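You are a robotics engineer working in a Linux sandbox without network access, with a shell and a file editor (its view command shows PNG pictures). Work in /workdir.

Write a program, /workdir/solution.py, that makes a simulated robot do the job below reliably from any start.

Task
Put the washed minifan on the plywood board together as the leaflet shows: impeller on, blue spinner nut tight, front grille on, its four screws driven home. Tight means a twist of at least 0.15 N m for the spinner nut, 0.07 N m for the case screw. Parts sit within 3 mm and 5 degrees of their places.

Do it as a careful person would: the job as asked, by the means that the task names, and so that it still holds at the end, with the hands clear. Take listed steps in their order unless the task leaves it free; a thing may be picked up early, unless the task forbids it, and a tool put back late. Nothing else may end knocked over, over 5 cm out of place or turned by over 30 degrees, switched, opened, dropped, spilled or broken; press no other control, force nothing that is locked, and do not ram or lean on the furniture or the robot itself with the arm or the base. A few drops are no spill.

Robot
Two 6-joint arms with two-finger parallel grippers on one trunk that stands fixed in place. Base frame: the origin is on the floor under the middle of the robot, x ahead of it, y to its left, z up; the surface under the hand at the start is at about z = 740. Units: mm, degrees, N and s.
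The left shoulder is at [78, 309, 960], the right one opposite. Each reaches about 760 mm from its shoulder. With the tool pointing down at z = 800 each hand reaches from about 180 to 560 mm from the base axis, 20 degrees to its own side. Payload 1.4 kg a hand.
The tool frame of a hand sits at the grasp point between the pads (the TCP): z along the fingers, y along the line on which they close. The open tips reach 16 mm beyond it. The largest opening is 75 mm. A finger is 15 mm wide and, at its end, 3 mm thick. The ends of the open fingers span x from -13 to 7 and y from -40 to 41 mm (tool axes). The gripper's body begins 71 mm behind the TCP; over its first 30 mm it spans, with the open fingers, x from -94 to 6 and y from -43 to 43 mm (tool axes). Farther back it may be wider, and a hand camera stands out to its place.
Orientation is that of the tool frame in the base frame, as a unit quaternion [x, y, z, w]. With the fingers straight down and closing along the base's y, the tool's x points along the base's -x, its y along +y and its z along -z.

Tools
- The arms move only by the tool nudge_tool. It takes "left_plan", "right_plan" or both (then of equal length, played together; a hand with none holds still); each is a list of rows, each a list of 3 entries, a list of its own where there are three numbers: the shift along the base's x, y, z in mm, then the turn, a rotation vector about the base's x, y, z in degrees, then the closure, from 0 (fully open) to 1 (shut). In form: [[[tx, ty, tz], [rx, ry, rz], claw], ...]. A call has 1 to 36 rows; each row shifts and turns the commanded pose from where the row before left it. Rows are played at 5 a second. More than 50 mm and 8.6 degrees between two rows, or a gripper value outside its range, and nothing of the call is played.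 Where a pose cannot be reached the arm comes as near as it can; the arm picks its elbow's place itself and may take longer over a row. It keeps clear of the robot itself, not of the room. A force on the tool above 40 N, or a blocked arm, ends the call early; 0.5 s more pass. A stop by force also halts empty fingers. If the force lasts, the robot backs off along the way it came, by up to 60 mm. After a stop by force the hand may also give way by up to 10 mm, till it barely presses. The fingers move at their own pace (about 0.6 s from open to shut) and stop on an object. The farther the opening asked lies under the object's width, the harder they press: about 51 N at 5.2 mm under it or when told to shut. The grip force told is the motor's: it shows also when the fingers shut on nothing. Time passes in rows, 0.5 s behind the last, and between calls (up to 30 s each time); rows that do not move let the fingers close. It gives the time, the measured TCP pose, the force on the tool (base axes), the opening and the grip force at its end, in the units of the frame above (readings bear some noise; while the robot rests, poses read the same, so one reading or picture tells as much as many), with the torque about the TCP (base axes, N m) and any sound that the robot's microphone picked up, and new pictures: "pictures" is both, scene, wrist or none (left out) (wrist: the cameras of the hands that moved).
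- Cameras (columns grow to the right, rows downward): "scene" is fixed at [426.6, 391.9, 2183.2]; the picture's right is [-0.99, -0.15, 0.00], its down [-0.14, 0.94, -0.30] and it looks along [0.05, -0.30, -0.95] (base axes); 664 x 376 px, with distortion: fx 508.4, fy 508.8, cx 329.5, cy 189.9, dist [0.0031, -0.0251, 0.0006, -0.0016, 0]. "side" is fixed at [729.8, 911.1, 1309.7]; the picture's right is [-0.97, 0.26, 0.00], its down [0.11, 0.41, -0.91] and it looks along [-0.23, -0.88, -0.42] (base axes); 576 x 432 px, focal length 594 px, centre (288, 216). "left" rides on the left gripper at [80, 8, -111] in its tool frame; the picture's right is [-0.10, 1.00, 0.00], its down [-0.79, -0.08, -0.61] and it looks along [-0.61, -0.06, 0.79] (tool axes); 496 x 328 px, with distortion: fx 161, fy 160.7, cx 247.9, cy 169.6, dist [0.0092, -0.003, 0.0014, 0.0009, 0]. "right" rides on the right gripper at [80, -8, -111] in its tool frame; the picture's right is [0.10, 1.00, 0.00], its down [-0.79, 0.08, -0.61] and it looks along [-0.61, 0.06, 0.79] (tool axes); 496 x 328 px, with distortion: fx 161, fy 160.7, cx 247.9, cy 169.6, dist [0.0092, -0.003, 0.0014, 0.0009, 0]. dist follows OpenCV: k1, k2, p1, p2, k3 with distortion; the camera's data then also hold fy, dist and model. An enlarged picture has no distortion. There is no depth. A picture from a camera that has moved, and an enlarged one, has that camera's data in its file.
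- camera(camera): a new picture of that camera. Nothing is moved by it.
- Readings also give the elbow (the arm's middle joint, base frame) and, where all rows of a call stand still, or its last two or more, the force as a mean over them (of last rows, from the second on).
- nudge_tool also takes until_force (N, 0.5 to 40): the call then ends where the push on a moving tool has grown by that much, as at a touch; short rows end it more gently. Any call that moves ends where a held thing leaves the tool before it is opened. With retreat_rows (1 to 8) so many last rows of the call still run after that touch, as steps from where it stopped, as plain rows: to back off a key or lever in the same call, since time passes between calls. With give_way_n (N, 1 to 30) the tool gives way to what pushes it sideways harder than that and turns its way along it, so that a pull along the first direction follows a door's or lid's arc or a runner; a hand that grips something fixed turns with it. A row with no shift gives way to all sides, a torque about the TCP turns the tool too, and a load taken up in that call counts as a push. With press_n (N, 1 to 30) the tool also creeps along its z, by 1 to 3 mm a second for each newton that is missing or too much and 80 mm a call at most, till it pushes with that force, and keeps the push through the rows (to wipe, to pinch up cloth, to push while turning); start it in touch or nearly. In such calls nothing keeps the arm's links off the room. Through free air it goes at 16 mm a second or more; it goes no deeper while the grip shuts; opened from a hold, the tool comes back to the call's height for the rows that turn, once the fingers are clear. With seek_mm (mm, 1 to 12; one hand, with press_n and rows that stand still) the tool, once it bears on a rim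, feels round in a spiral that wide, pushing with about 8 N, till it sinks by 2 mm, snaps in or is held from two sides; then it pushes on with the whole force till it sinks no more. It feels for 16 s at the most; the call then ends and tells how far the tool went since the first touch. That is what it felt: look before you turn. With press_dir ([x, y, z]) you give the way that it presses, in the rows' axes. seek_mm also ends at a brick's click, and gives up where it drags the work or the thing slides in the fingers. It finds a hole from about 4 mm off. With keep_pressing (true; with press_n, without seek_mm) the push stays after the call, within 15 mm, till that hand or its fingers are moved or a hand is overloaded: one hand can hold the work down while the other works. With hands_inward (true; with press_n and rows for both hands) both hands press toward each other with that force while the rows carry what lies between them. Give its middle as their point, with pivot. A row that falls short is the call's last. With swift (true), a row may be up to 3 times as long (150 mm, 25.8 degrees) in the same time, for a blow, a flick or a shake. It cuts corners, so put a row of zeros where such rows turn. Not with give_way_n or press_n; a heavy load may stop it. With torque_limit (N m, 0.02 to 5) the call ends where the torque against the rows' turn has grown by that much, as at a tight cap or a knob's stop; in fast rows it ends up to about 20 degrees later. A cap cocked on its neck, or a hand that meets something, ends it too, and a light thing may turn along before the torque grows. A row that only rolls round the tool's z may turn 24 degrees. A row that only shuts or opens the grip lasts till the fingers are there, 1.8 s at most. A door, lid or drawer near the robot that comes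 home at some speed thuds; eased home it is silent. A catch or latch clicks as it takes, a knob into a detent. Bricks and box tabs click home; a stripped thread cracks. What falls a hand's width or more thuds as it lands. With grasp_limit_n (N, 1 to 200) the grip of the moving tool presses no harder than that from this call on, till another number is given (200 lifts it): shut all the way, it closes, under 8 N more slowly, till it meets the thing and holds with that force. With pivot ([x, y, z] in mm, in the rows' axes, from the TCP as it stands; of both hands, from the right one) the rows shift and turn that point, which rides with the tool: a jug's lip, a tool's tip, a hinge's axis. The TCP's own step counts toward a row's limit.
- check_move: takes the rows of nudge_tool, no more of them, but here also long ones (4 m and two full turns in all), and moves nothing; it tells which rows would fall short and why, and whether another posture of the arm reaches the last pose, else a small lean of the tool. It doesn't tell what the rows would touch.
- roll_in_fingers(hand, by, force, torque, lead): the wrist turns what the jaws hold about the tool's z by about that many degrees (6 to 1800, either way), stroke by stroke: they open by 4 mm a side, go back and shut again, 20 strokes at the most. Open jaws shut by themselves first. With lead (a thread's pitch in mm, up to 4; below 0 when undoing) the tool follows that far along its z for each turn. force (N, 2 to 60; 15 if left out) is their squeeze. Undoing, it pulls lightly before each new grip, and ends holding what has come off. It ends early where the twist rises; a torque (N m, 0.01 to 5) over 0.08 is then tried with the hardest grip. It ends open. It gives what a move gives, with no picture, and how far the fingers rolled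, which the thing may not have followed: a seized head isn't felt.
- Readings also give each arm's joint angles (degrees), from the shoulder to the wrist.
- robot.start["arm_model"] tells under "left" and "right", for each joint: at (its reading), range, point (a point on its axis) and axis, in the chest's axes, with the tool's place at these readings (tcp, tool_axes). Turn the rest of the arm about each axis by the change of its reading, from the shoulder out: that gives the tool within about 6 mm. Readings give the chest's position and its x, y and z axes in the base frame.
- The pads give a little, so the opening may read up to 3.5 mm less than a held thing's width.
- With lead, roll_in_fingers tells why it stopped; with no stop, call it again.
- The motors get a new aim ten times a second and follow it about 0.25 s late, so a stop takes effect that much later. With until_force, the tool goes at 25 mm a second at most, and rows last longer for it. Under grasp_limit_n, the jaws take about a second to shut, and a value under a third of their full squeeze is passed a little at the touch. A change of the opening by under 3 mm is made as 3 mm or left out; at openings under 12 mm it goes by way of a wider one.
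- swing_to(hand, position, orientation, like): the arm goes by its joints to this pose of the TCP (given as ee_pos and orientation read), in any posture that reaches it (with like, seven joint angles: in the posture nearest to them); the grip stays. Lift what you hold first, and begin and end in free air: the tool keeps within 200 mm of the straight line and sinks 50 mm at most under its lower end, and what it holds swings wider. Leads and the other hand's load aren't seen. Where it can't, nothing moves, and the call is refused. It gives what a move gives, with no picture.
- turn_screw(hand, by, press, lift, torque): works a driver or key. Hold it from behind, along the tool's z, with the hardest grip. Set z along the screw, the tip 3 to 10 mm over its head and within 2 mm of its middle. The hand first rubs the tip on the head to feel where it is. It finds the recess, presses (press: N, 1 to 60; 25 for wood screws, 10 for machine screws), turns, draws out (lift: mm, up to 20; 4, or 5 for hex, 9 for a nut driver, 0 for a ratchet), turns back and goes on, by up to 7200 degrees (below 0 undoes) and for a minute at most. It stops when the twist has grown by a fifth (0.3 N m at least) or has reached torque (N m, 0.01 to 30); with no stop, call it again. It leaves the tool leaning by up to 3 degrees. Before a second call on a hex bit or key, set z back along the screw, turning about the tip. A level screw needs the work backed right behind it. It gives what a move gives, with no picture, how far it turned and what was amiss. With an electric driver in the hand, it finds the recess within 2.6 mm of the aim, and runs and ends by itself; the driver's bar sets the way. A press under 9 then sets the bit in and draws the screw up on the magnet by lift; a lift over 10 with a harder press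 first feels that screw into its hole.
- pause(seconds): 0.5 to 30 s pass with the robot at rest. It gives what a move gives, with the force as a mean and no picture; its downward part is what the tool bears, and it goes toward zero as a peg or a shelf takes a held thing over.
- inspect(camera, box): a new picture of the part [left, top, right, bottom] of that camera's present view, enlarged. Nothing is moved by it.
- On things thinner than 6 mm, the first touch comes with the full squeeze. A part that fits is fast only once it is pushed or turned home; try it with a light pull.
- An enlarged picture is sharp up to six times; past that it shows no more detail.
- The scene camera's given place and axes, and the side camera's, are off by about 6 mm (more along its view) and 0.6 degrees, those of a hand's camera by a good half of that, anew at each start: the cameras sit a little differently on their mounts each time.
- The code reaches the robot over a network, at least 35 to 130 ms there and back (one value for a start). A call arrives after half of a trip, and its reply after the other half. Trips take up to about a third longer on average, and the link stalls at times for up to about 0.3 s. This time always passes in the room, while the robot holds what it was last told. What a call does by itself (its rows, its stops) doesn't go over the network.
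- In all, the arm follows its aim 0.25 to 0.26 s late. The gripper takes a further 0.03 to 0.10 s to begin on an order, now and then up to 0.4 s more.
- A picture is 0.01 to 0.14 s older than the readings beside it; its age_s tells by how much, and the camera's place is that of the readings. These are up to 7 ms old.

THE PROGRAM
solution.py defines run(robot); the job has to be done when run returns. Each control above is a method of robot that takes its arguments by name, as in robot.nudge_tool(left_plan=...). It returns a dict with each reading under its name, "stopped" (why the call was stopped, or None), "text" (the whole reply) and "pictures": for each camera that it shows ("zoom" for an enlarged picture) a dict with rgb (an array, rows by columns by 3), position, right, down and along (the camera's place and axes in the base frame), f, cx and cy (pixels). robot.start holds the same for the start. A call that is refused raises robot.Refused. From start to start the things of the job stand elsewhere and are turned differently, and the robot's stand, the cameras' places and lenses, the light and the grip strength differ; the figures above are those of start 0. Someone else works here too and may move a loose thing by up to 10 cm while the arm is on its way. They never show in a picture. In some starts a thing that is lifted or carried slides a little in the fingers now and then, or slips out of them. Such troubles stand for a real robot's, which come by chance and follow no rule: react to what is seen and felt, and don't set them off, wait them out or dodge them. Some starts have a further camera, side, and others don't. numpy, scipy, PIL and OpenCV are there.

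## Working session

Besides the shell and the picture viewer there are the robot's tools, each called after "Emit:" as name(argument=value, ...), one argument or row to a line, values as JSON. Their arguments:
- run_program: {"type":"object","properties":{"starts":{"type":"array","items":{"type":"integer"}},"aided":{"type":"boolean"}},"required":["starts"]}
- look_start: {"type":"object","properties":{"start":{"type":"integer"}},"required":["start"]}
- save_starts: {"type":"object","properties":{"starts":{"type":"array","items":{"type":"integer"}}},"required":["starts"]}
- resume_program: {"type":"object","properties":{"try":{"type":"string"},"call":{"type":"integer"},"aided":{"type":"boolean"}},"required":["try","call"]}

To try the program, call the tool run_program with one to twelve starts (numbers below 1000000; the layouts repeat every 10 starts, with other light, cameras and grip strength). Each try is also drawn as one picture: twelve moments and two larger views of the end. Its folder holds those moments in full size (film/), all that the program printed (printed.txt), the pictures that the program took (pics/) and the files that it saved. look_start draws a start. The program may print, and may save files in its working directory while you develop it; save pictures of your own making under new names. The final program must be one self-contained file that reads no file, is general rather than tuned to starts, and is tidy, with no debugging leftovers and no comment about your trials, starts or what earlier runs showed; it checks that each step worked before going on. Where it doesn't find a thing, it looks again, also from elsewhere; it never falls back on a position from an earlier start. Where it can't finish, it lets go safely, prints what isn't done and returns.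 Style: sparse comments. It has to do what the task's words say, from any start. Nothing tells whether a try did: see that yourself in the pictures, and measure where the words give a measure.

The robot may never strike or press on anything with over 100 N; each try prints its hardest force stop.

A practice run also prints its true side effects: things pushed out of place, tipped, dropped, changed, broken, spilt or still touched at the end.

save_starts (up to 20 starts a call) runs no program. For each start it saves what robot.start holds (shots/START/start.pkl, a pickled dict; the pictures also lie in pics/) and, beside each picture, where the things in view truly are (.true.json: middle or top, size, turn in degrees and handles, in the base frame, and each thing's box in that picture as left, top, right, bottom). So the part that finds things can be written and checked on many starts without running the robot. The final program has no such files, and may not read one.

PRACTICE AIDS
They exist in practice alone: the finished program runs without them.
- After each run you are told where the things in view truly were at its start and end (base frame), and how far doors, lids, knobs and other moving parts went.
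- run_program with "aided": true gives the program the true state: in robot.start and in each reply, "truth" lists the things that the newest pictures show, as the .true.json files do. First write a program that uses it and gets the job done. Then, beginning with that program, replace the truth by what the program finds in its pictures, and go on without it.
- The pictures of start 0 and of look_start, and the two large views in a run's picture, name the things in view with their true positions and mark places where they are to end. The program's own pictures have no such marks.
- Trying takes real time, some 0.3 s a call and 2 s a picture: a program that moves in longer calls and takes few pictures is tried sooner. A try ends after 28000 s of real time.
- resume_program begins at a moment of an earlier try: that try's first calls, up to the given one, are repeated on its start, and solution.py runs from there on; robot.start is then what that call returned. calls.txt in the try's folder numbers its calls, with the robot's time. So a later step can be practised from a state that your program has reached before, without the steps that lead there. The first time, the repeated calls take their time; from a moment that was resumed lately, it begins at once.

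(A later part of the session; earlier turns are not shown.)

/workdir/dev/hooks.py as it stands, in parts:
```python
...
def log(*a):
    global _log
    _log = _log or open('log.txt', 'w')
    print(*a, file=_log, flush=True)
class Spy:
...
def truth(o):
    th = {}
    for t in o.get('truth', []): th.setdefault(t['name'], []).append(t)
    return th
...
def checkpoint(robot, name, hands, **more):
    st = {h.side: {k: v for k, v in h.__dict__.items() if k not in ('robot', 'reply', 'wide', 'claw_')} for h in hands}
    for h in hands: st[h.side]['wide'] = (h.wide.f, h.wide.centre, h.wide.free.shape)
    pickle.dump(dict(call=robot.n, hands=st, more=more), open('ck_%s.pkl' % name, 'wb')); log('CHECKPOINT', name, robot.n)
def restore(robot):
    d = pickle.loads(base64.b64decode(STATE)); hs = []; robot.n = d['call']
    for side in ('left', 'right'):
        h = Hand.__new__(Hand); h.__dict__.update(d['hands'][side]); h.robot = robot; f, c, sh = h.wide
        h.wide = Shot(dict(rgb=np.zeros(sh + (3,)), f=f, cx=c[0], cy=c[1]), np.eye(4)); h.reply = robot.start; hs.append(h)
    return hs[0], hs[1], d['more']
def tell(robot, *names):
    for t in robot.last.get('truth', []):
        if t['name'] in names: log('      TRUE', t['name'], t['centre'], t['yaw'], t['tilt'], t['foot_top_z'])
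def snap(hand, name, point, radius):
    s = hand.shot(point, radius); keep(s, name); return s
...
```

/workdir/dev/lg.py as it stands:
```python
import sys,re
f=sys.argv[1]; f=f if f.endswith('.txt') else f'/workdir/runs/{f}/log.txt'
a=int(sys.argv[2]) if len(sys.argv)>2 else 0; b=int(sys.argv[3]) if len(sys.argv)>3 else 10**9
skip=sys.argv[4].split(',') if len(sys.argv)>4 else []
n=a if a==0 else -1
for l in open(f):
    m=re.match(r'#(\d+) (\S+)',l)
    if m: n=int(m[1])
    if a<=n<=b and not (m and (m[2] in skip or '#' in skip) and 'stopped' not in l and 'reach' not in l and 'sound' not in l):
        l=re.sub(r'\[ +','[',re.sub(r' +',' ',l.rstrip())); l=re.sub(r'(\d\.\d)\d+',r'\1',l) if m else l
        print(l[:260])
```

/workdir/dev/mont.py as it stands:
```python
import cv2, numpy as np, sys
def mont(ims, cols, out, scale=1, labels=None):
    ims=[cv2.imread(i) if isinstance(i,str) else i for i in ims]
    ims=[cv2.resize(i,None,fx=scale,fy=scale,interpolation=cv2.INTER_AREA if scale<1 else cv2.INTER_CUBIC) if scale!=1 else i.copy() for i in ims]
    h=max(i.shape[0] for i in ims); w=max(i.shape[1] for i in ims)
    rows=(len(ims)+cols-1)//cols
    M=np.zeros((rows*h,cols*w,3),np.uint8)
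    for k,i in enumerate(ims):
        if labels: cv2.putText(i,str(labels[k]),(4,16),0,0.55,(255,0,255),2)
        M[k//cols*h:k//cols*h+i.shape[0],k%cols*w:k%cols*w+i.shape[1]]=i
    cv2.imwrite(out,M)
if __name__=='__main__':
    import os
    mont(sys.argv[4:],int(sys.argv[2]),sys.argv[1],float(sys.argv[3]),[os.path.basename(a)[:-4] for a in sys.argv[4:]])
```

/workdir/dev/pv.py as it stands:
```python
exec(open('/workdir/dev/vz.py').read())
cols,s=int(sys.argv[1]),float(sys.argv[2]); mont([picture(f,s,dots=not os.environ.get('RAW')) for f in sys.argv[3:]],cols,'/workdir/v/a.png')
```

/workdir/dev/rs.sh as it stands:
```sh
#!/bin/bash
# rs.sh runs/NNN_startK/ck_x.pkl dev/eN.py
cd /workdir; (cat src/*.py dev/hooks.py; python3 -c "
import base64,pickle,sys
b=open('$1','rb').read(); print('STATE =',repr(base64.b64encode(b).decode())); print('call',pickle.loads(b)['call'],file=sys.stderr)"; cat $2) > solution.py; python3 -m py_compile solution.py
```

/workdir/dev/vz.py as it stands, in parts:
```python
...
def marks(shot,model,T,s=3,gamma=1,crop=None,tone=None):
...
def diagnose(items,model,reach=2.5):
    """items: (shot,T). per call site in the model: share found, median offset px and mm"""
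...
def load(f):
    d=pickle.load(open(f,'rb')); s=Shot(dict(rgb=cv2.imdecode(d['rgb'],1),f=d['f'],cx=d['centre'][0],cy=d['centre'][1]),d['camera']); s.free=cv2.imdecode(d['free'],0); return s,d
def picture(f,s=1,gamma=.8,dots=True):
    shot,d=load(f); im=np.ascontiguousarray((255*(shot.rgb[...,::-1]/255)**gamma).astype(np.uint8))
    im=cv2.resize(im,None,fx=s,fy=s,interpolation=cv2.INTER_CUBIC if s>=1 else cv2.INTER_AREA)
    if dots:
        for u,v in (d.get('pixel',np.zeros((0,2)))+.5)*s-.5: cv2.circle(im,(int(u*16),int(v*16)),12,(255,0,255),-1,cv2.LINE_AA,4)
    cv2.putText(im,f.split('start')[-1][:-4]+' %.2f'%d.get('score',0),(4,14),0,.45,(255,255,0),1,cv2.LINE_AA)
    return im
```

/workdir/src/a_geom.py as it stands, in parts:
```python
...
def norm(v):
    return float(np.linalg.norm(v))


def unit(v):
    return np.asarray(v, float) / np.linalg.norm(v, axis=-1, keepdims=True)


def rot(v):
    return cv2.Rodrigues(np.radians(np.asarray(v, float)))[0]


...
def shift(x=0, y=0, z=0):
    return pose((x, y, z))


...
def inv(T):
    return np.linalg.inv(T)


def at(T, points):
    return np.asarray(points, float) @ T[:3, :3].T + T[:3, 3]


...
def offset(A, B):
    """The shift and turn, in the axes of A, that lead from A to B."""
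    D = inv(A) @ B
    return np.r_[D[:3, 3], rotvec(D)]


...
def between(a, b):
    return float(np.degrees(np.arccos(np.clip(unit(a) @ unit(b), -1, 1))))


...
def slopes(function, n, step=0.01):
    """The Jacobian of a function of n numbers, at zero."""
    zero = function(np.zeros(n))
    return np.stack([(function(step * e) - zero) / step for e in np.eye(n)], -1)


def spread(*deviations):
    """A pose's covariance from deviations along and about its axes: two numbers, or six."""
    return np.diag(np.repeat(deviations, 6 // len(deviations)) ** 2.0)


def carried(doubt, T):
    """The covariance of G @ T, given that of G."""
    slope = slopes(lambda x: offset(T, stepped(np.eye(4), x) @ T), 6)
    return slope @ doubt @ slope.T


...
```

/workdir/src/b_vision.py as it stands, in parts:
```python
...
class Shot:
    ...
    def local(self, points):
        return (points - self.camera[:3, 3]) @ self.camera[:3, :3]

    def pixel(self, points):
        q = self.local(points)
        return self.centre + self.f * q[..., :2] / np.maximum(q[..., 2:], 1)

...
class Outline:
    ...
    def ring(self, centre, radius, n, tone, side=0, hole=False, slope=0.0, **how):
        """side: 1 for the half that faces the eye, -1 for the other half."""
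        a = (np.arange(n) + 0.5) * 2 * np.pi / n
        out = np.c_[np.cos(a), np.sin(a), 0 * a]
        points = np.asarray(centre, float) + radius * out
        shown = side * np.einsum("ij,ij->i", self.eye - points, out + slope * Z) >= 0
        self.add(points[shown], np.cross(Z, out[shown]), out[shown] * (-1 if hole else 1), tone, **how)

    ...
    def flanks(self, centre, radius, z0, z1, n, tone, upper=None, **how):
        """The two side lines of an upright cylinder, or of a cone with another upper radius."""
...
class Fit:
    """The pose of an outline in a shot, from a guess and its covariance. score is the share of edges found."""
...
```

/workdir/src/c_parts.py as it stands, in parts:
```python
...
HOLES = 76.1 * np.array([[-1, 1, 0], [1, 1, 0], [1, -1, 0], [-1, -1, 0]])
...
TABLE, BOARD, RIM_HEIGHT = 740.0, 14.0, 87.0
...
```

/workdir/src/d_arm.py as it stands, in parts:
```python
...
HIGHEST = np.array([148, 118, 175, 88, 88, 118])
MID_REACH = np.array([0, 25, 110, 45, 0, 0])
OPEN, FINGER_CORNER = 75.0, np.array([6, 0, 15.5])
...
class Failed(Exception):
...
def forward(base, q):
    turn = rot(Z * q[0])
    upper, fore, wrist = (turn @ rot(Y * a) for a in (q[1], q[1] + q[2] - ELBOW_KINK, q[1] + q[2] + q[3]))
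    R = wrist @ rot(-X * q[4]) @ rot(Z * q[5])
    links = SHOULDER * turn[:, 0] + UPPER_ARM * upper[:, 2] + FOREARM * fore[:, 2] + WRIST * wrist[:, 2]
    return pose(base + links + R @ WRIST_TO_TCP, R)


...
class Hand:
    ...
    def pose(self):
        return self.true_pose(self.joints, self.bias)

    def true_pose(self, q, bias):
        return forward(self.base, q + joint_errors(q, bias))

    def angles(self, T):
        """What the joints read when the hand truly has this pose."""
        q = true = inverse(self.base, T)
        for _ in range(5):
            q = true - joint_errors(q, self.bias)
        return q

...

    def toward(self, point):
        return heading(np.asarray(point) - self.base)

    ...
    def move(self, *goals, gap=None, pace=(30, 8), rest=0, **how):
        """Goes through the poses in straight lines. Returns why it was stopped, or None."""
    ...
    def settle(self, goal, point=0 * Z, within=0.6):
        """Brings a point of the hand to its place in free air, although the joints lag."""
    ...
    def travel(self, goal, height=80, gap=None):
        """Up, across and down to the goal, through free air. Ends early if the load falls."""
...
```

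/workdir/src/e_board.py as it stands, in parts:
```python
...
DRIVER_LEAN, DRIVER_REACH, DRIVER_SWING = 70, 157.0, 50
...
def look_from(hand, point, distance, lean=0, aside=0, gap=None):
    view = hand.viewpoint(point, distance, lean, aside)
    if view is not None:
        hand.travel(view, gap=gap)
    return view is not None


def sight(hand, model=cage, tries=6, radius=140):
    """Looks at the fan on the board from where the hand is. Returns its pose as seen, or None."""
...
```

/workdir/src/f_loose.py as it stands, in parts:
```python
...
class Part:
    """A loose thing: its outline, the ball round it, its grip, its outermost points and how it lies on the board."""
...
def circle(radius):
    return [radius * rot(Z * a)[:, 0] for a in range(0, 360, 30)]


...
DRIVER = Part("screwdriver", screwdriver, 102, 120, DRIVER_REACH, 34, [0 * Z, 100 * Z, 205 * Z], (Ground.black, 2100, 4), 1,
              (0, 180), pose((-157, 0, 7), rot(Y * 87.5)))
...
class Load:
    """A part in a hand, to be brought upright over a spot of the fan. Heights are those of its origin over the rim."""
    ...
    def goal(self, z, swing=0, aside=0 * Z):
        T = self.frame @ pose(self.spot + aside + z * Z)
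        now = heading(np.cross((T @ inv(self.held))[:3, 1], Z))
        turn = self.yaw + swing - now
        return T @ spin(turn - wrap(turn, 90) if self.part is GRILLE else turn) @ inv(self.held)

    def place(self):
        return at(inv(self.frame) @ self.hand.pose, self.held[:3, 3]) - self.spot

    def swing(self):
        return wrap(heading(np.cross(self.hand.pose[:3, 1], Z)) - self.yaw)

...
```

```bash
cd /workdir; ls runs/018_start2/*.pkl | xargs -n1 basename | tr '\n' ' '; cat > dev/t30.py <<'E'
exec(open('/workdir/dev/vz.py').read())
items=[]
s,d=load('runs/025_start1/f037_nut.pkl'); items.append((s,d['guess'])); print(s.f, s.local(d['guess'][:3,3]))
diagnose(items,nut,4)
ims=[marks(s,nut,d['guess'],4,.7,25)]
its=[]
for k,n in ((0,24),(1,24),(2,26),(3,28),(4,21),(5,30),(6,24),(8,24),(9,25)):
    s,d=load(f'runs/025_start{k}/f{n:03d}_impeller.pkl'); T=d['guess']
    f=Fit(s,impeller,T,spread(1,1,.01,0.01,0.01,0.01),3); its.append((s,f.pose)); print(k,offset(T,f.pose))
diagnose(its,impeller,3)
ims.append(marks(its[0][0],impeller,its[0][1],4,.7,25))
mont(ims,2,'/workdir/v/a.png')
E
python3 dev/t30.py
```

```text
ck_nut_8.pkl ck_nut_over.pkl f001_nut.pkl f002_nut.pkl f003_nut.pkl f004_cage.pkl f005_nut.pkl f006_nut.pkl f007_nut.pkl f008_nut.pkl f009_nut.pkl f010_nut.pkl f011_nut.pkl f012_nut.pkl nut_on.pkl nut_over.pkl 947.0 [  5.64 -98.96 218.37]
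  36 found 1.00 px  1.41 mm  0.32 mad 2.03 con 0.36 | o.ring((0, 0, 19), 11.7, 36, "blue", side=-1, slope=-2)
  17 found 0.94 px -0.59 mm -0.12 mad 0.91 con 0.11 | o.ring((0, 0, 19), 11.7, 36, "light", side=1, signed=False, weight=0.3)
  20 found 1.00 px  0.14 mm  0.03 mad 0.78 con 0.51 | o.flanks(0 * Z, 13.5, 3, 13, 10, "blue")
  17 found 1.00 px -0.25 mm -0.06 mad 1.12 con 0.41 | o.ring((0, 0, 2.2), 13.5, 36, "blue", side=1)
0 [-1.13  0.4   0.    0.    0.   -0.  ]
1 [-1.46  0.29  0.    0.    0.   -0.  ]
2 [-0.59  2.34  0.    0.    0.   -0.  ]
3 [-1.19  1.85  0.    0.    0.   -0.  ]
4 [-1.41  0.45  0.    0.    0.   -0.  ]
5 [-0.81  0.08  0.    0.    0.   -0.  ]
6 [-1.87  1.11  0.    0.    0.   -0.  ]
8 [-2.66 -1.21  0.    0.   -0.   -0.  ]
9 [-1.4   1.25  0.    0.    0.   -0.  ]
 216 found 0.90 px -0.11 mm -0.03 mad 0.37 con 0.26 | o.ring((0, 0, 30), 4.3, 24, "light", hole=True, weight=2)
 168 found 0.99 px  1.29 mm  0.31 mad 0.29 con 0.19 | o.ring((0, 0, 28.5), 16, 40, "light", side=1, signed=False)
 192 found 0.92 px  0.44 mm  0.12 mad 0.26 con 0.21 | o.ring((0, 0, 28.5), 16, 40, "light", side=-1, signed=False, weight=0.5)
 144 found 1.00 px  0.89 mm  0.22 mad 0.18 con 0.46 | o.flanks(0 * Z, 16, 17, 27, 8, "light", signed=False, weight=0.5)
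```

View /workdir/v/a.png

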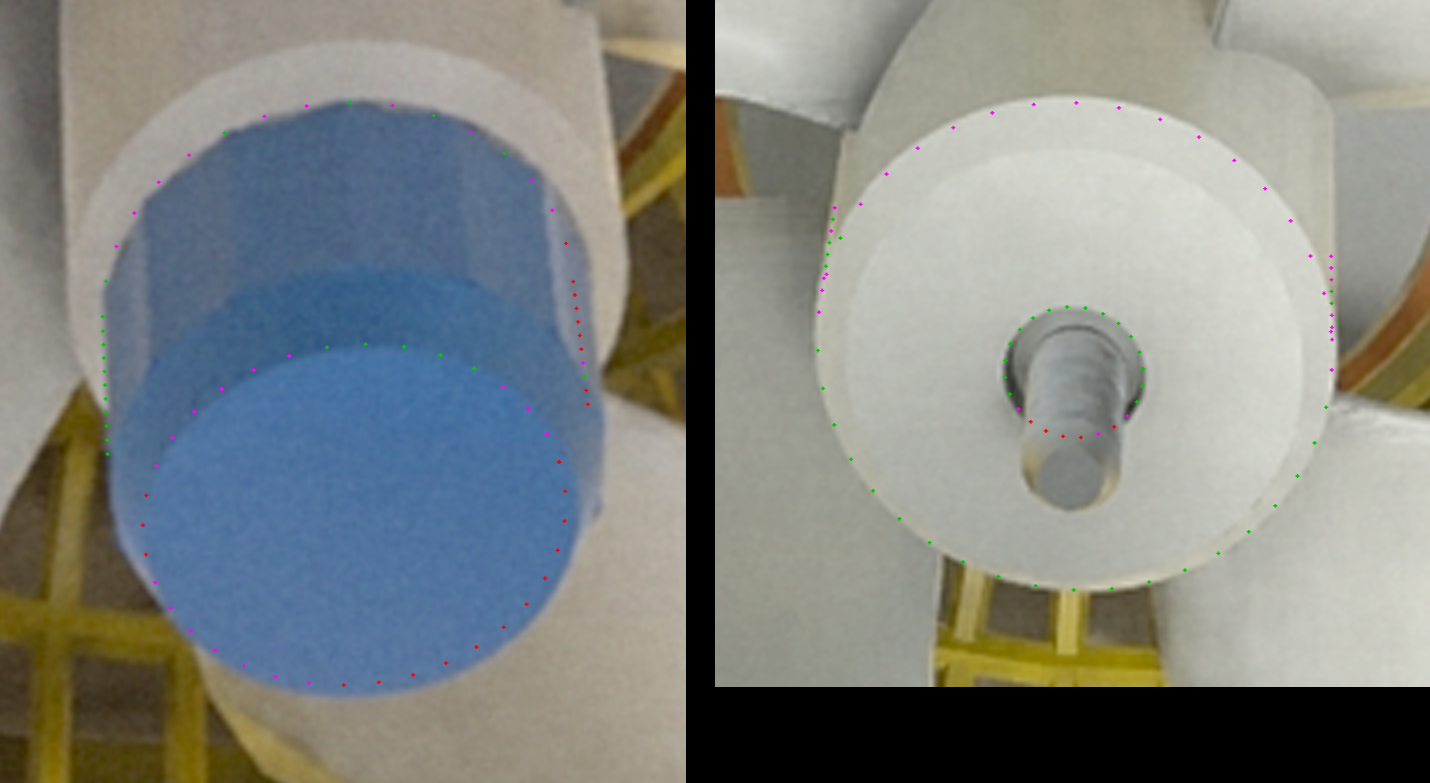

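```bash
cd /workdir; cat > dev/t30.py <<'E'
exec(open('/workdir/dev/vz.py').read())
s,d=load('runs/025_start1/f037_nut.pkl'); T=d['guess']
f=Fit(s,nut,T,spread(1,1,.01,0.01,0.01,0.01),3); print(offset(T,f.pose)); diagnose([(s,f.pose)],nut,4)
def nut2(o):
    o.ring((0, 0, 19), 11.9, 36, "blue", side=-1, slope=-2)
    o.ring((0, 0, 19), 11.9, 36, "light", side=1, signed=False, weight=0.3)
    o.flanks(0 * Z, 13.75, 3, 13, 10, "blue")
    o.ring((0, 0, 2.2), 13.75, 36, "blue", side=1)
f=Fit(s,nut2,T,spread(1,1,.01,0.01,0.01,0.01),3); print(offset(T,f.pose)); diagnose([(s,f.pose)],nut2,4)
ims=[marks(s,nut2,f.pose,3,.7,25)]
its=[]
for n in sorted(glob.glob('runs/025_start[159]/f*_nut.pkl')):
    s,d=load(n); f=Fit(s,nut2,d['guess'],d['doubt'],3); e=s.local(f.pose[:3,3]); e0=s.local(d['pose'][:3,3])
    print(n,'%.2f %.2f range %.1f was %.1f'%(f.score,d['score'],norm(e),norm(e0)),'view from',between(at(inv(f.pose),s.camera[:3,3]),Z))
    if norm(e)<160: its.append((s,f.pose))
diagnose(its,nut2,4)
for k in (1,8,11): ims.append(marks(its[k][0],nut2,its[k][1],3,.6,25))
mont(ims,2,'/workdir/v/a.png')
E
python3 dev/t30.py
```

```text
[-0.36  0.1   0.   -0.   -0.   -0.  ]
  36 found 0.97 px  1.94 mm  0.44 mad 0.85 con 0.28 | o.ring((0, 0, 19), 11.7, 36, "blue", side=-1, slope=-2)
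  17 found 0.88 px  0.05 mm  0.01 mad 0.38 con 0.10 | o.ring((0, 0, 19), 11.7, 36, "light", side=1, signed=False, weight=0.3)
  20 found 1.00 px  1.58 mm  0.35 mad 0.49 con 0.52 | o.flanks(0 * Z, 13.5, 3, 13, 10, "blue")
  17 found 1.00 px  0.55 mm  0.12 mad 0.65 con 0.42 | o.ring((0, 0, 2.2), 13.5, 36, "blue", side=1)
[-0.49  0.37  0.    0.    0.   -0.  ]
  36 found 1.00 px  0.75 mm  0.17 mad 0.35 con 0.40 | o.ring((0, 0, 19), 11.9, 36, "blue", side=-1, slope=-2)
  17 found 0.88 px  0.24 mm  0.05 mad 0.27 con 0.09 | o.ring((0, 0, 19), 11.9, 36, "light", side=1, signed=False, weight=0.3)
  20 found 1.00 px  0.45 mm  0.10 mad 0.18 con 0.51 | o.flanks(0 * Z, 13.75, 3, 13, 10, "blue")
  17 found 1.00 px  0.16 mm  0.04 mad 0.49 con 0.41 | o.ring((0, 0, 2.2), 13.75, 36, "blue", side=1)
runs/025_start1/f025_nut.pkl 0.68 0.68 range 205.9 was 203.1 view from 19.025573218175104
runs/025_start1/f026_nut.pkl 0.83 0.75 range 167.7 was 165.7 view from 51.34673576342781
runs/025_start1/f027_nut.pkl 0.78 0.72 range 150.0 was 148.3 view from 62.58805725970792
runs/025_start1/f028_nut.pkl 0.72 0.70 range 150.0 was 149.1 view from 63.760924816865646
runs/025_start1/f030_nut.pkl 0.68 0.68 range 150.0 was 149.3 view from 64.1675745797795
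runs/025_start1/f032_nut.pkl 0.66 0.68 range 149.7 was 149.6 view from 64.57407068537997
runs/025_start1/f034_nut.pkl 0.67 0.68 range 150.2 was 149.6 view from 65.0767894062234
runs/025_start1/f037_nut.pkl 0.88 0.84 range 238.2 was 235.3 view from 38.51218326329188
runs/025_start5/f031_nut.pkl 0.74 0.74 range 202.3 was 199.7 view from 28.734174601178932
runs/025_start5/f032_nut.pkl 0.73 0.72 range 168.7 was 166.6 view from 57.603452801913214
runs/025_start5/f033_nut.pkl 0.69 0.71 range 153.1 was 151.2 view from 69.29901101352237
runs/025_start5/f034_nut.pkl 0.73 0.68 range 151.8 was 150.9 view from 69.95382262383352
runs/025_start9/f026_nut.pkl 0.68 0.68 range 204.0 was 201.2 view from 18.077937235933835
runs/025_start9/f027_nut.pkl 0.83 0.81 range 164.8 was 162.9 view from 56.51155279011509
runs/025_start9/f028_nut.pkl 0.74 0.77 range 145.6 was 144.1 view from 68.23172615434954
runs/025_start9/f029_nut.pkl 0.76 0.75 range 145.8 was 144.8 view from 68.64480559925138
runs/025_start9/f031_nut.pkl 0.77 0.79 range 146.0 was 145.1 view from 68.61857696581146
runs/025_start9/f033_nut.pkl 0.79 0.78 range 146.0 was 145.3 view from 68.51624292234118
runs/025_start9/f035_nut.pkl 0.77 0.74 range 145.7 was 144.9 view from 68.85867033753529
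 269 found 0.93 px -0.04 mm -0.01 mad 0.38 con 0.52 | o.ring((0, 0, 19), 11.9, 36, "blue", side=-1, slope=-2)
 179 found 0.97 px -0.10 mm -0.02 mad 0.27 con 0.23 | o.ring((0, 0, 19), 11.9, 36, "light", side=1, signed=False, weight=0.3)
  75 found 0.99 px -0.28 mm -0.05 mad 0.34 con 0.38 | o.flanks(0 * Z, 13.75, 3, 13, 10, "blue")
 200 found 1.00 px -0.09 mm -0.01 mad 0.50 con 0.66 | o.ring((0, 0, 2.2), 13.75, 36, "blue", side=1)
```

View /workdir/v/a.png

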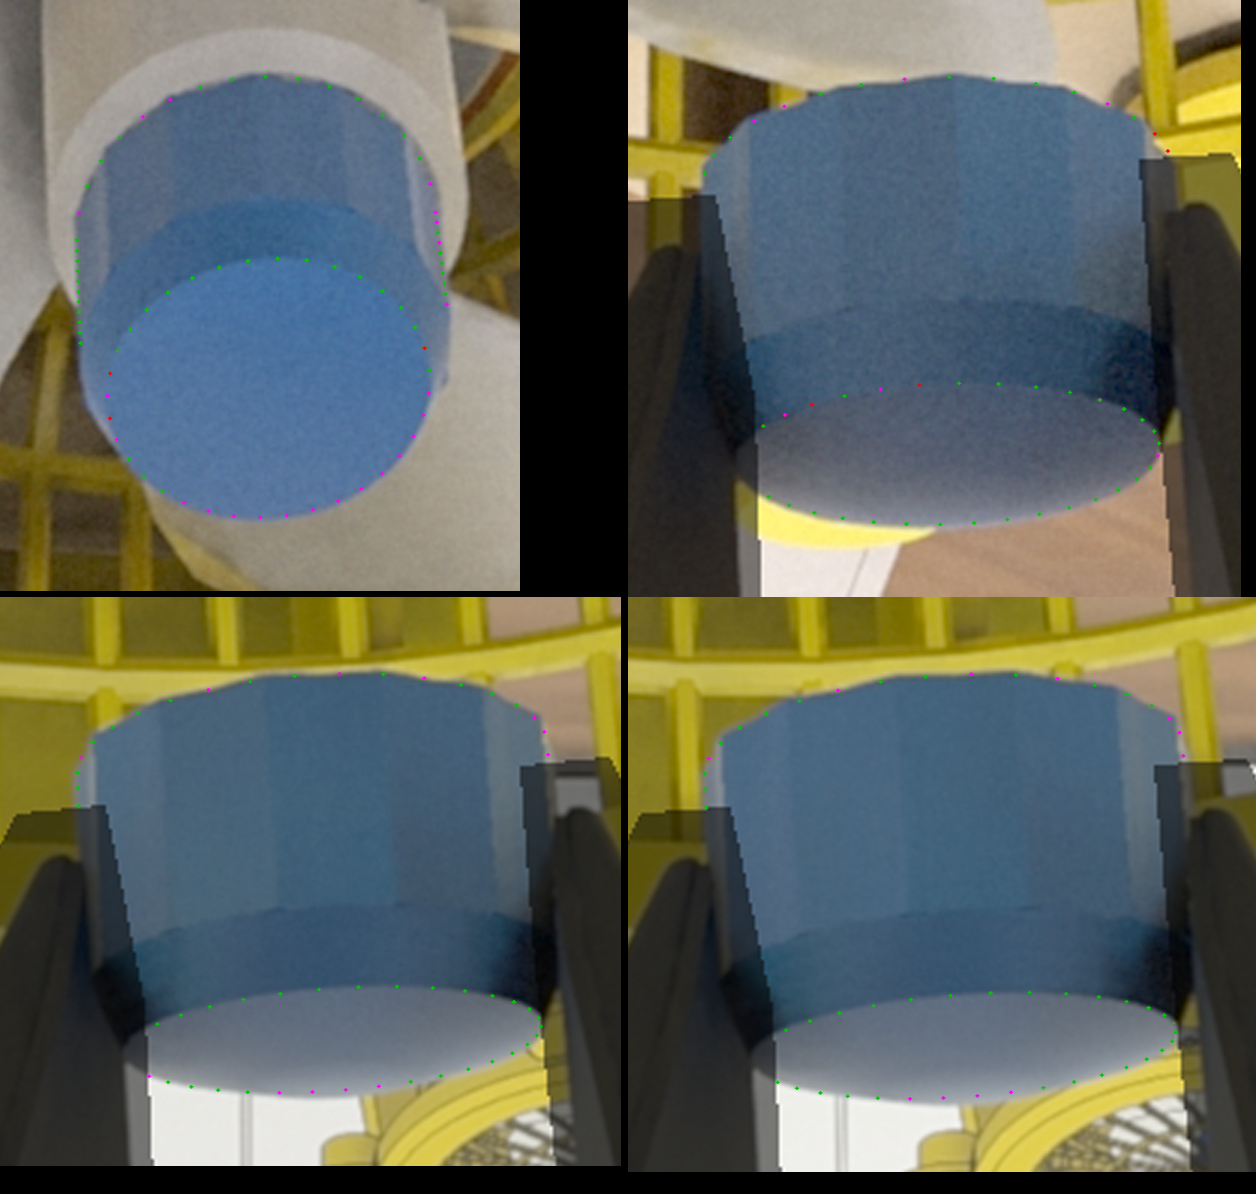

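```bash
cd /workdir; python3 - <<'E'
import re
def sub(f,a,b,n=1):
    s=open(f).read(); assert s.count(a)>=1,(f,a); open(f,'w').write(s.replace(a,b))
sub('src/c_parts.py','(0, 0, 19), 11.7','(0, 0, 19), 12')
sub('src/c_parts.py','o.flanks(0 * Z, 13.5, 3','o.flanks(0 * Z, 13.8, 3')
sub('src/c_parts.py','(0, 0, 2.2), 13.5','(0, 0, 2.2), 13.8')
sub('src/c_parts.py','(0, 0, 28.5), 16,','(0, 0, 28.5), 16.2,')
sub('src/c_parts.py','o.flanks(0 * Z, 16, 17','o.flanks(0 * Z, 16.2, 17')
sub('src/d_arm.py','MID_REACH = np','STIFFNESS = np.array([300, 450, 270, 12.5, 12, 12]) * 1000 / np.degrees(1) ** 2\nMID_REACH = np')
sub('src/d_arm.py','''    def toward(self, point):''','''    def pushing(self, T, force):
        """The pose to aim at so that the soft joints, held at T, push straight down with this force."""
        q = self.angles(T)
        lever = slopes(lambda x: forward(self.base, q + x)[2, 3], 6)
        return self.true_pose(q - force * lever / STIFFNESS, self.bias)

    def toward(self, point):''')
E
cat > src/i_drive.py <<'E'


# ---------------------------------------------------------------- driving

LOOSE, SEATED, RECESS, PUSH, SCREW_TWIST = 14.2, 11.5, 2.5, 8, 0.15
SWINGS = np.linspace(DRIVER_SWING, -DRIVER_SWING, 9)
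HEAD_PART = Part("screw", head, 0, 8, 0, 9, [0 * Z])


def sight_tip(eye, hole, tip):
    """From where the eye is: its ray, the way from the head to the tip and the driver's axis, in the board's axes."""
    seen = sight(eye, grille)
    frame = eye.board if seen is None else seen
    shot = eye.shot(at(frame, hole + 60 * Z), 70)
    top = Fit(shot, head, frame @ pose(hole + LOOSE * Z), spread(1, 1, 2, 0.5, 0.5, 0.1))
    point = Fit(shot, driver_tip, frame @ tip, carried(spread(4, 4, 3, 2, 2, 0.1), shift(z=-DRIVER_REACH)), 18)
    if min(top.score, point.score) < 0.5:
        return None
    A, B, camera = (inv(frame) @ T for T in (top.pose, point.pose, shot.camera))
    return unit(B[:3, 3] - camera[:3, 3]), B[:3, 3] - A[:3, 3], B[:3, 2]


def aim_driver(load, eye):
    """Corrects the tip's place in the hand by two sights from the other hand."""
    hand, sights = load.hand, []
    tip = inv(load.frame) @ hand.pose @ load.held
    for aside in (5, -55, -25, -40):
        found = sight_tip(eye, load.spot, tip) if look_from(eye, at(eye.board, load.spot + 40 * Z), 400, 30, aside) else None
        sights += [found] if found else []
        if len(sights) == 2:
            break
    else:
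        raise Failed("the screwdriver's tip is not to be seen")
    across = [np.eye(3) - np.outer(ray, ray) for ray, _, _ in sights]
    way = np.linalg.solve(sum(across), sum(P @ way for P, (_, way, _) in zip(across, sights)))
    axis = unit(np.cross(*(np.cross(ray, axis) for ray, _, axis in sights)))
    tilt = rot(np.degrees(np.cross(tip[:3, 2], axis * np.sign(axis[2]))))
    load.held = inv(hand.pose) @ load.frame @ pose(load.spot + LOOSE * Z + way, tilt @ tip[:3, :3])
E
cat > dev/e20.py <<'E'
def screw_truth(robot,p):
    ts=[t for t in truth(robot.last).get('case screw',[]) if norm((np.array(t['centre'])-p)[:2])<25]
    return [(t['centre'],t['yaw'],t['tilt']) for t in ts]
def run(robot):
    robot=Spy(robot); L,R,more=restore(robot); h=R
    hole=HOLES[1]; load=Load(R,DRIVER,more['held'],hole); P=at(R.board,hole)
    h.travel(load.goal(LOOSE+20,50),-RIM_HEIGHT); h.settle(load.goal(LOOSE+10,50),load.held[:3,3],1)
    old=load.held; aim_driver(load,L); log('held change',offset(old,load.held),'place',load.place()); tell(robot,'cross screwdriver','case screw')
    h.settle(load.goal(LOOSE+5,50),load.held[:3,3]); log('place',load.place())
    s=sight_tip(L,hole,inv(load.frame)@h.pose@load.held); log('sight',s, s and s[1]-s[0]*(s[0]@(s[1]-load.place()+LOOSE*Z)))
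    checkpoint(robot,'aimed',(L,R),home=more['home'],held=load.held)
    z=LOOSE-RECESS
    h.move(load.goal(z-2,50),pace=(2,2),rest=1); log('place',load.place(),screw_truth(robot,P)); snap(L,'touch',at(L.board,hole+14*Z),10)
    h.move(*(h.pushing(load.goal(z-1,50),f) for f in (2,4,6,8)),rest=1); log('place',load.place(),offset(load.goal(z,50),h.pose),screw_truth(robot,P)); snap(L,'pushed',at(L.board,hole+14*Z),10)
    s=sight_tip(L,hole,inv(load.frame)@h.pose@load.held); log('sight',s)
    L.move(shift(-20,70,40)@L.pose)
    miss=load.place()-z*Z
    for a in SWINGS[1:]:
        h.move(*(h.pushing(load.goal(z,b,miss),8) for b in (a+6.25,a)),rest=1); miss=load.place()-z*Z
        snap(L,'s%d'%a,at(L.board,hole+14*Z),10); log('swing',a,load.swing(),'place',load.place(),'tilt',(inv(load.frame)@h.pose@load.held)[:2,2]*57.3,screw_truth(robot,P))
E
dev/rs.sh runs/025_start1/ck_driver.pkl dev/e20.py
```

```text
call 381
```

Emit:
resume_program(
  try="025_start1",
  call=381,
  aided=true,
)

```text
start 1: the program crashed; ended at 585 s after 14 calls; force stops 0; side effects: wf driver is still touched; picture: runs/026_start1/film.png
truly, at the start (base frame, mm): fan impeller middle [491.0, -222.0, 769.0], turned -138.0 degrees; front grille middle [784.0, 140.0, 773.0], turned -138.0 degrees; spinner nut middle [580.0, 155.0, 763.0], turned 47.0 degrees; case screw middle [417.0, -87.0, 773.0], turned -138.0 degrees; case screw middle [384.0, -49.0, 773.0], turned -138.0 degrees; case screw middle [384.0, -117.0, 773.0], turned -138.0 degrees; case screw middle [350.0, -79.0, 773.0], turned -138.0 degrees; cross screwdriver middle [355.0, -243.0, 769.0], turned -48.0 degrees; motor cage middle [603.0, -33.0, 797.0], turned -138.0 degrees; perfume box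 middle [146.0, -462.0, 758.0], turned -141.0 degrees; fan board middle [598.0, -26.0, 780.0], turned -138.0 degrees
truly, at the end (base frame, mm): fan impeller middle [518.0, -43.0, 815.0], turned -118.0 degrees; front grille middle [518.0, -44.0, 853.0], turned -138.0 degrees; spinner nut middle [518.0, -44.0, 839.0], turned 64.0 degrees; case screw middle [625.0, -48.0, 846.0], turned -145.0 degrees; case screw middle [523.0, 64.0, 846.0], turned -54.0 degrees; case screw middle [517.0, -153.0, 848.0], turned -165.0 degrees; case screw middle [411.0, -39.0, 846.0], turned -138.0 degrees; cross screwdriver middle [508.0, -158.0, 964.0], turned -109.0 degrees; motor cage middle [524.0, -50.0, 797.0], turned -138.0 degrees; fan board middle [517.0, -43.0, 780.0], turned -138.0 degrees; fan leaflet middle [800.0, -238.0, 873.0], turned -140.0 degrees
Traceback (most recent call last):
  File "solution.py", line 1303, in run
    old=load.held; aim_driver(load,L); log('held change',offset(old,load.held),'place',load.place()); tell(robot,'cross screwdriver','case screw')
                   ~~~~~~~~~~^^^^^^^^
  File "solution.py", line 1216, in aim_driver
    raise Failed("the screwdriver's tip is not to be seen")
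<run_path>.Failed: the screwdriver's tip is not to be seen
```

```bash
cd /workdir; python3 dev/lg.py 026_start1 | cut -c1-260; python3 dev/pv.py 2 1.4 runs/026_start1/f00[1-3]*.pkl
```

```text
#382 travel t570.8 r at [83.7 81.0 188.8] err [0.8 -1.5 0.0] [-1.1 1.0 -0.4 ] F [0.5 -0.3 -0.1] M [-0.0, 0.0, 0.0] gap 32.5 57.1
#383 settle t571.9 r at [83.2 79.3 177.7] err [0.3 0.0 -1.2] [0.1 0.0 0.1] F [1.8 -0.5 -0.7] M [-0.0, 0.0, -0.0] gap 32.5 57.3
#385 travel t577.8 l at [113.5 -103.7 248.7] err [0.8 -0.8 0.1] [-0.1 0.2 0.2] F [-1.4 2.3 -2.3] M [-0.0, -0.0, -0.0] gap 65.8 0.0
 f001_grille score 0.76 n 348 off [-1.03 1.44 -0.3 -0.04 -0.1 0.1 ] 0.2s
 f002_head score 0.62 n 48 off [-0.91 1.01 5.06 0.02 0.02 0. ] 0.1s
 f003_driver_tip score 0.65 n 67 off [-7.38 3.24 -0.07 0.5 1.17 -0. ] 0.2s
#389 travel t581.3 l at [17.3 -98.5 250.2] err [0.7 0.5 1.0] [-0.1 -0.2 -0.0] F [0.4 -0.5 0.9] M [0.0, 0.0, 0.0] gap 65.8 0.1
 f004_grille score 0.80 n 295 off [1.49 0.73 -1.51 0.17 -0.07 -0.23] 0.3s
 f005_head score 0.50 n 48 off [-0.94 -0.82 -5.17 -0.06 0.01 0. ] 0.0s
 f006_driver_tip score 0.63 n 72 off [-10.15 -1.9 -2.17 -1.71 2.57 0. ] 0.2s
#393 travel t584.3 l at [-45.8 -104.8 214.3] err [-0.3 0.8 -0.1] [0.2 -0.2 0.1] F [-2.1 1.7 -1.6] M [0.0, 0.0, -0.0] gap 65.8 0.1
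 f007_grille score 0.83 n 285 off [0.97 0.49 -1.43 -0.01 0.22 -0.13] 0.2s
 f008_head score 0.39 n 48 off [-1.17 0.44 -2.18 0.03 -0.04 0. ] 0.1s
 f009_driver_tip score 0.79 n 63 off [-8.45 3.24 1.67 0.21 1.57 0. ] 0.3s
```

View /workdir/v/a.png

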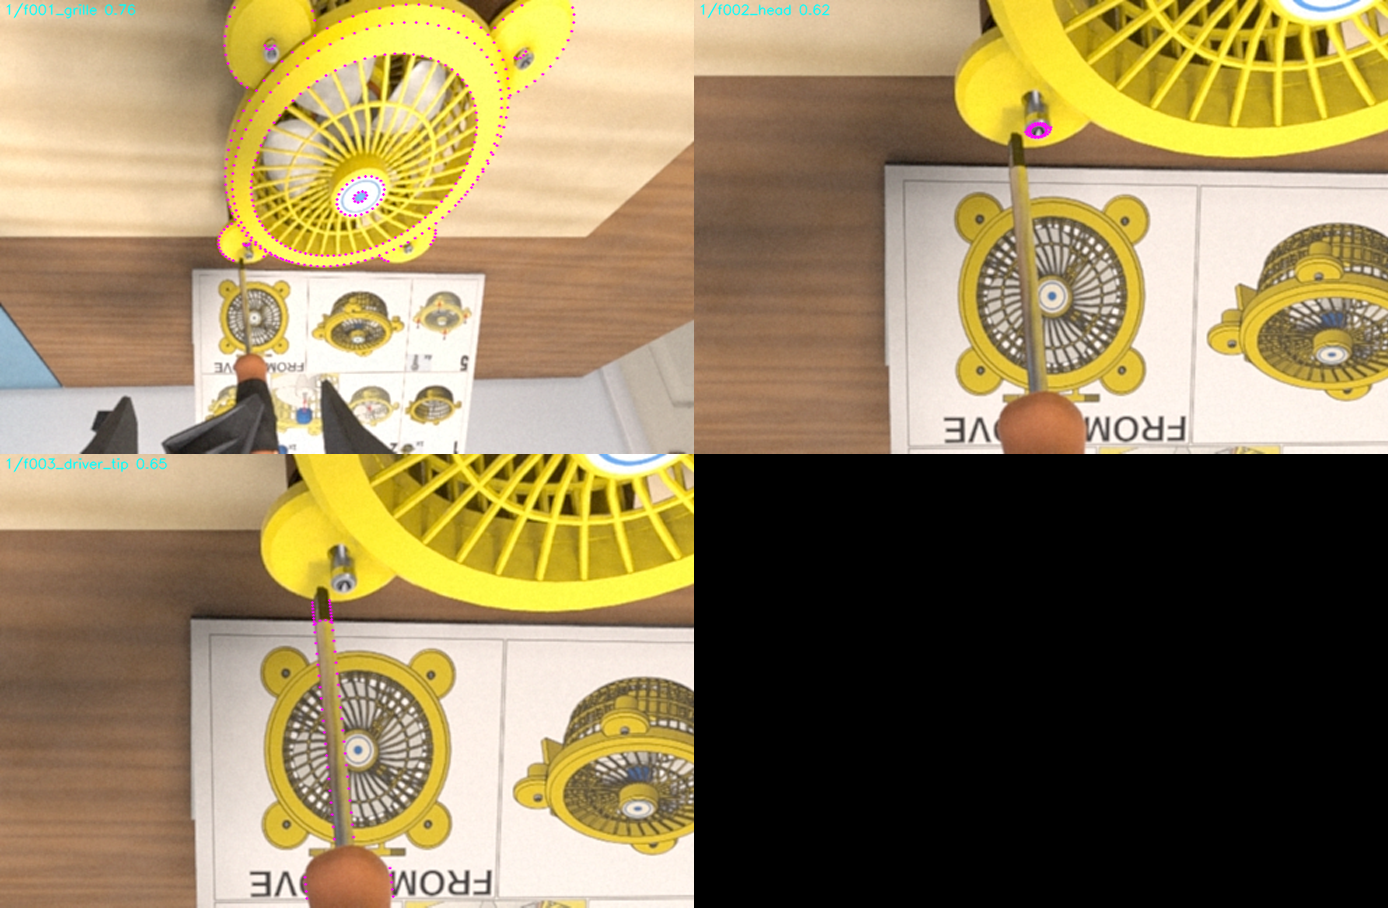

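```bash
cd /workdir; cat > dev/t31.py <<'E'
exec(open('/workdir/dev/vz.py').read())
ims=[]
for n in (2,5,8):
    s,d=load(f'runs/026_start1/f{n:03d}_head.pkl'); u,v=s.pixel(d['guess'][:3,3]); print(s.f,norm(s.local(d['guess'][:3,3])),between(at(inv(d['guess']),s.camera[:3,3]),Z))
    for dots in (0,1):
        im=picture(f'runs/026_start1/f{n:03d}_head.pkl',6,1,dots); 
        if dots:
            for p in (load(f'runs/026_start1/f{n+1:03d}_driver_tip.pkl')[1]['pixel']+.5)*6-.5: cv2.circle(im,tuple(p.astype(int)),2,(255,255,0),-1)
        ims.append(cv2.getRectSubPix(im,(420,480),(u*6,v*6+60)))
mont(ims[::2]+ims[1::2],3,'/workdir/v/a.png')
E
python3 dev/t31.py
```

```text
801.8 419.0901856059722 48.48108024248384
790.3 419.1666585939704 47.75075055588518
814.6 416.33944708135715 57.60095791422701
```

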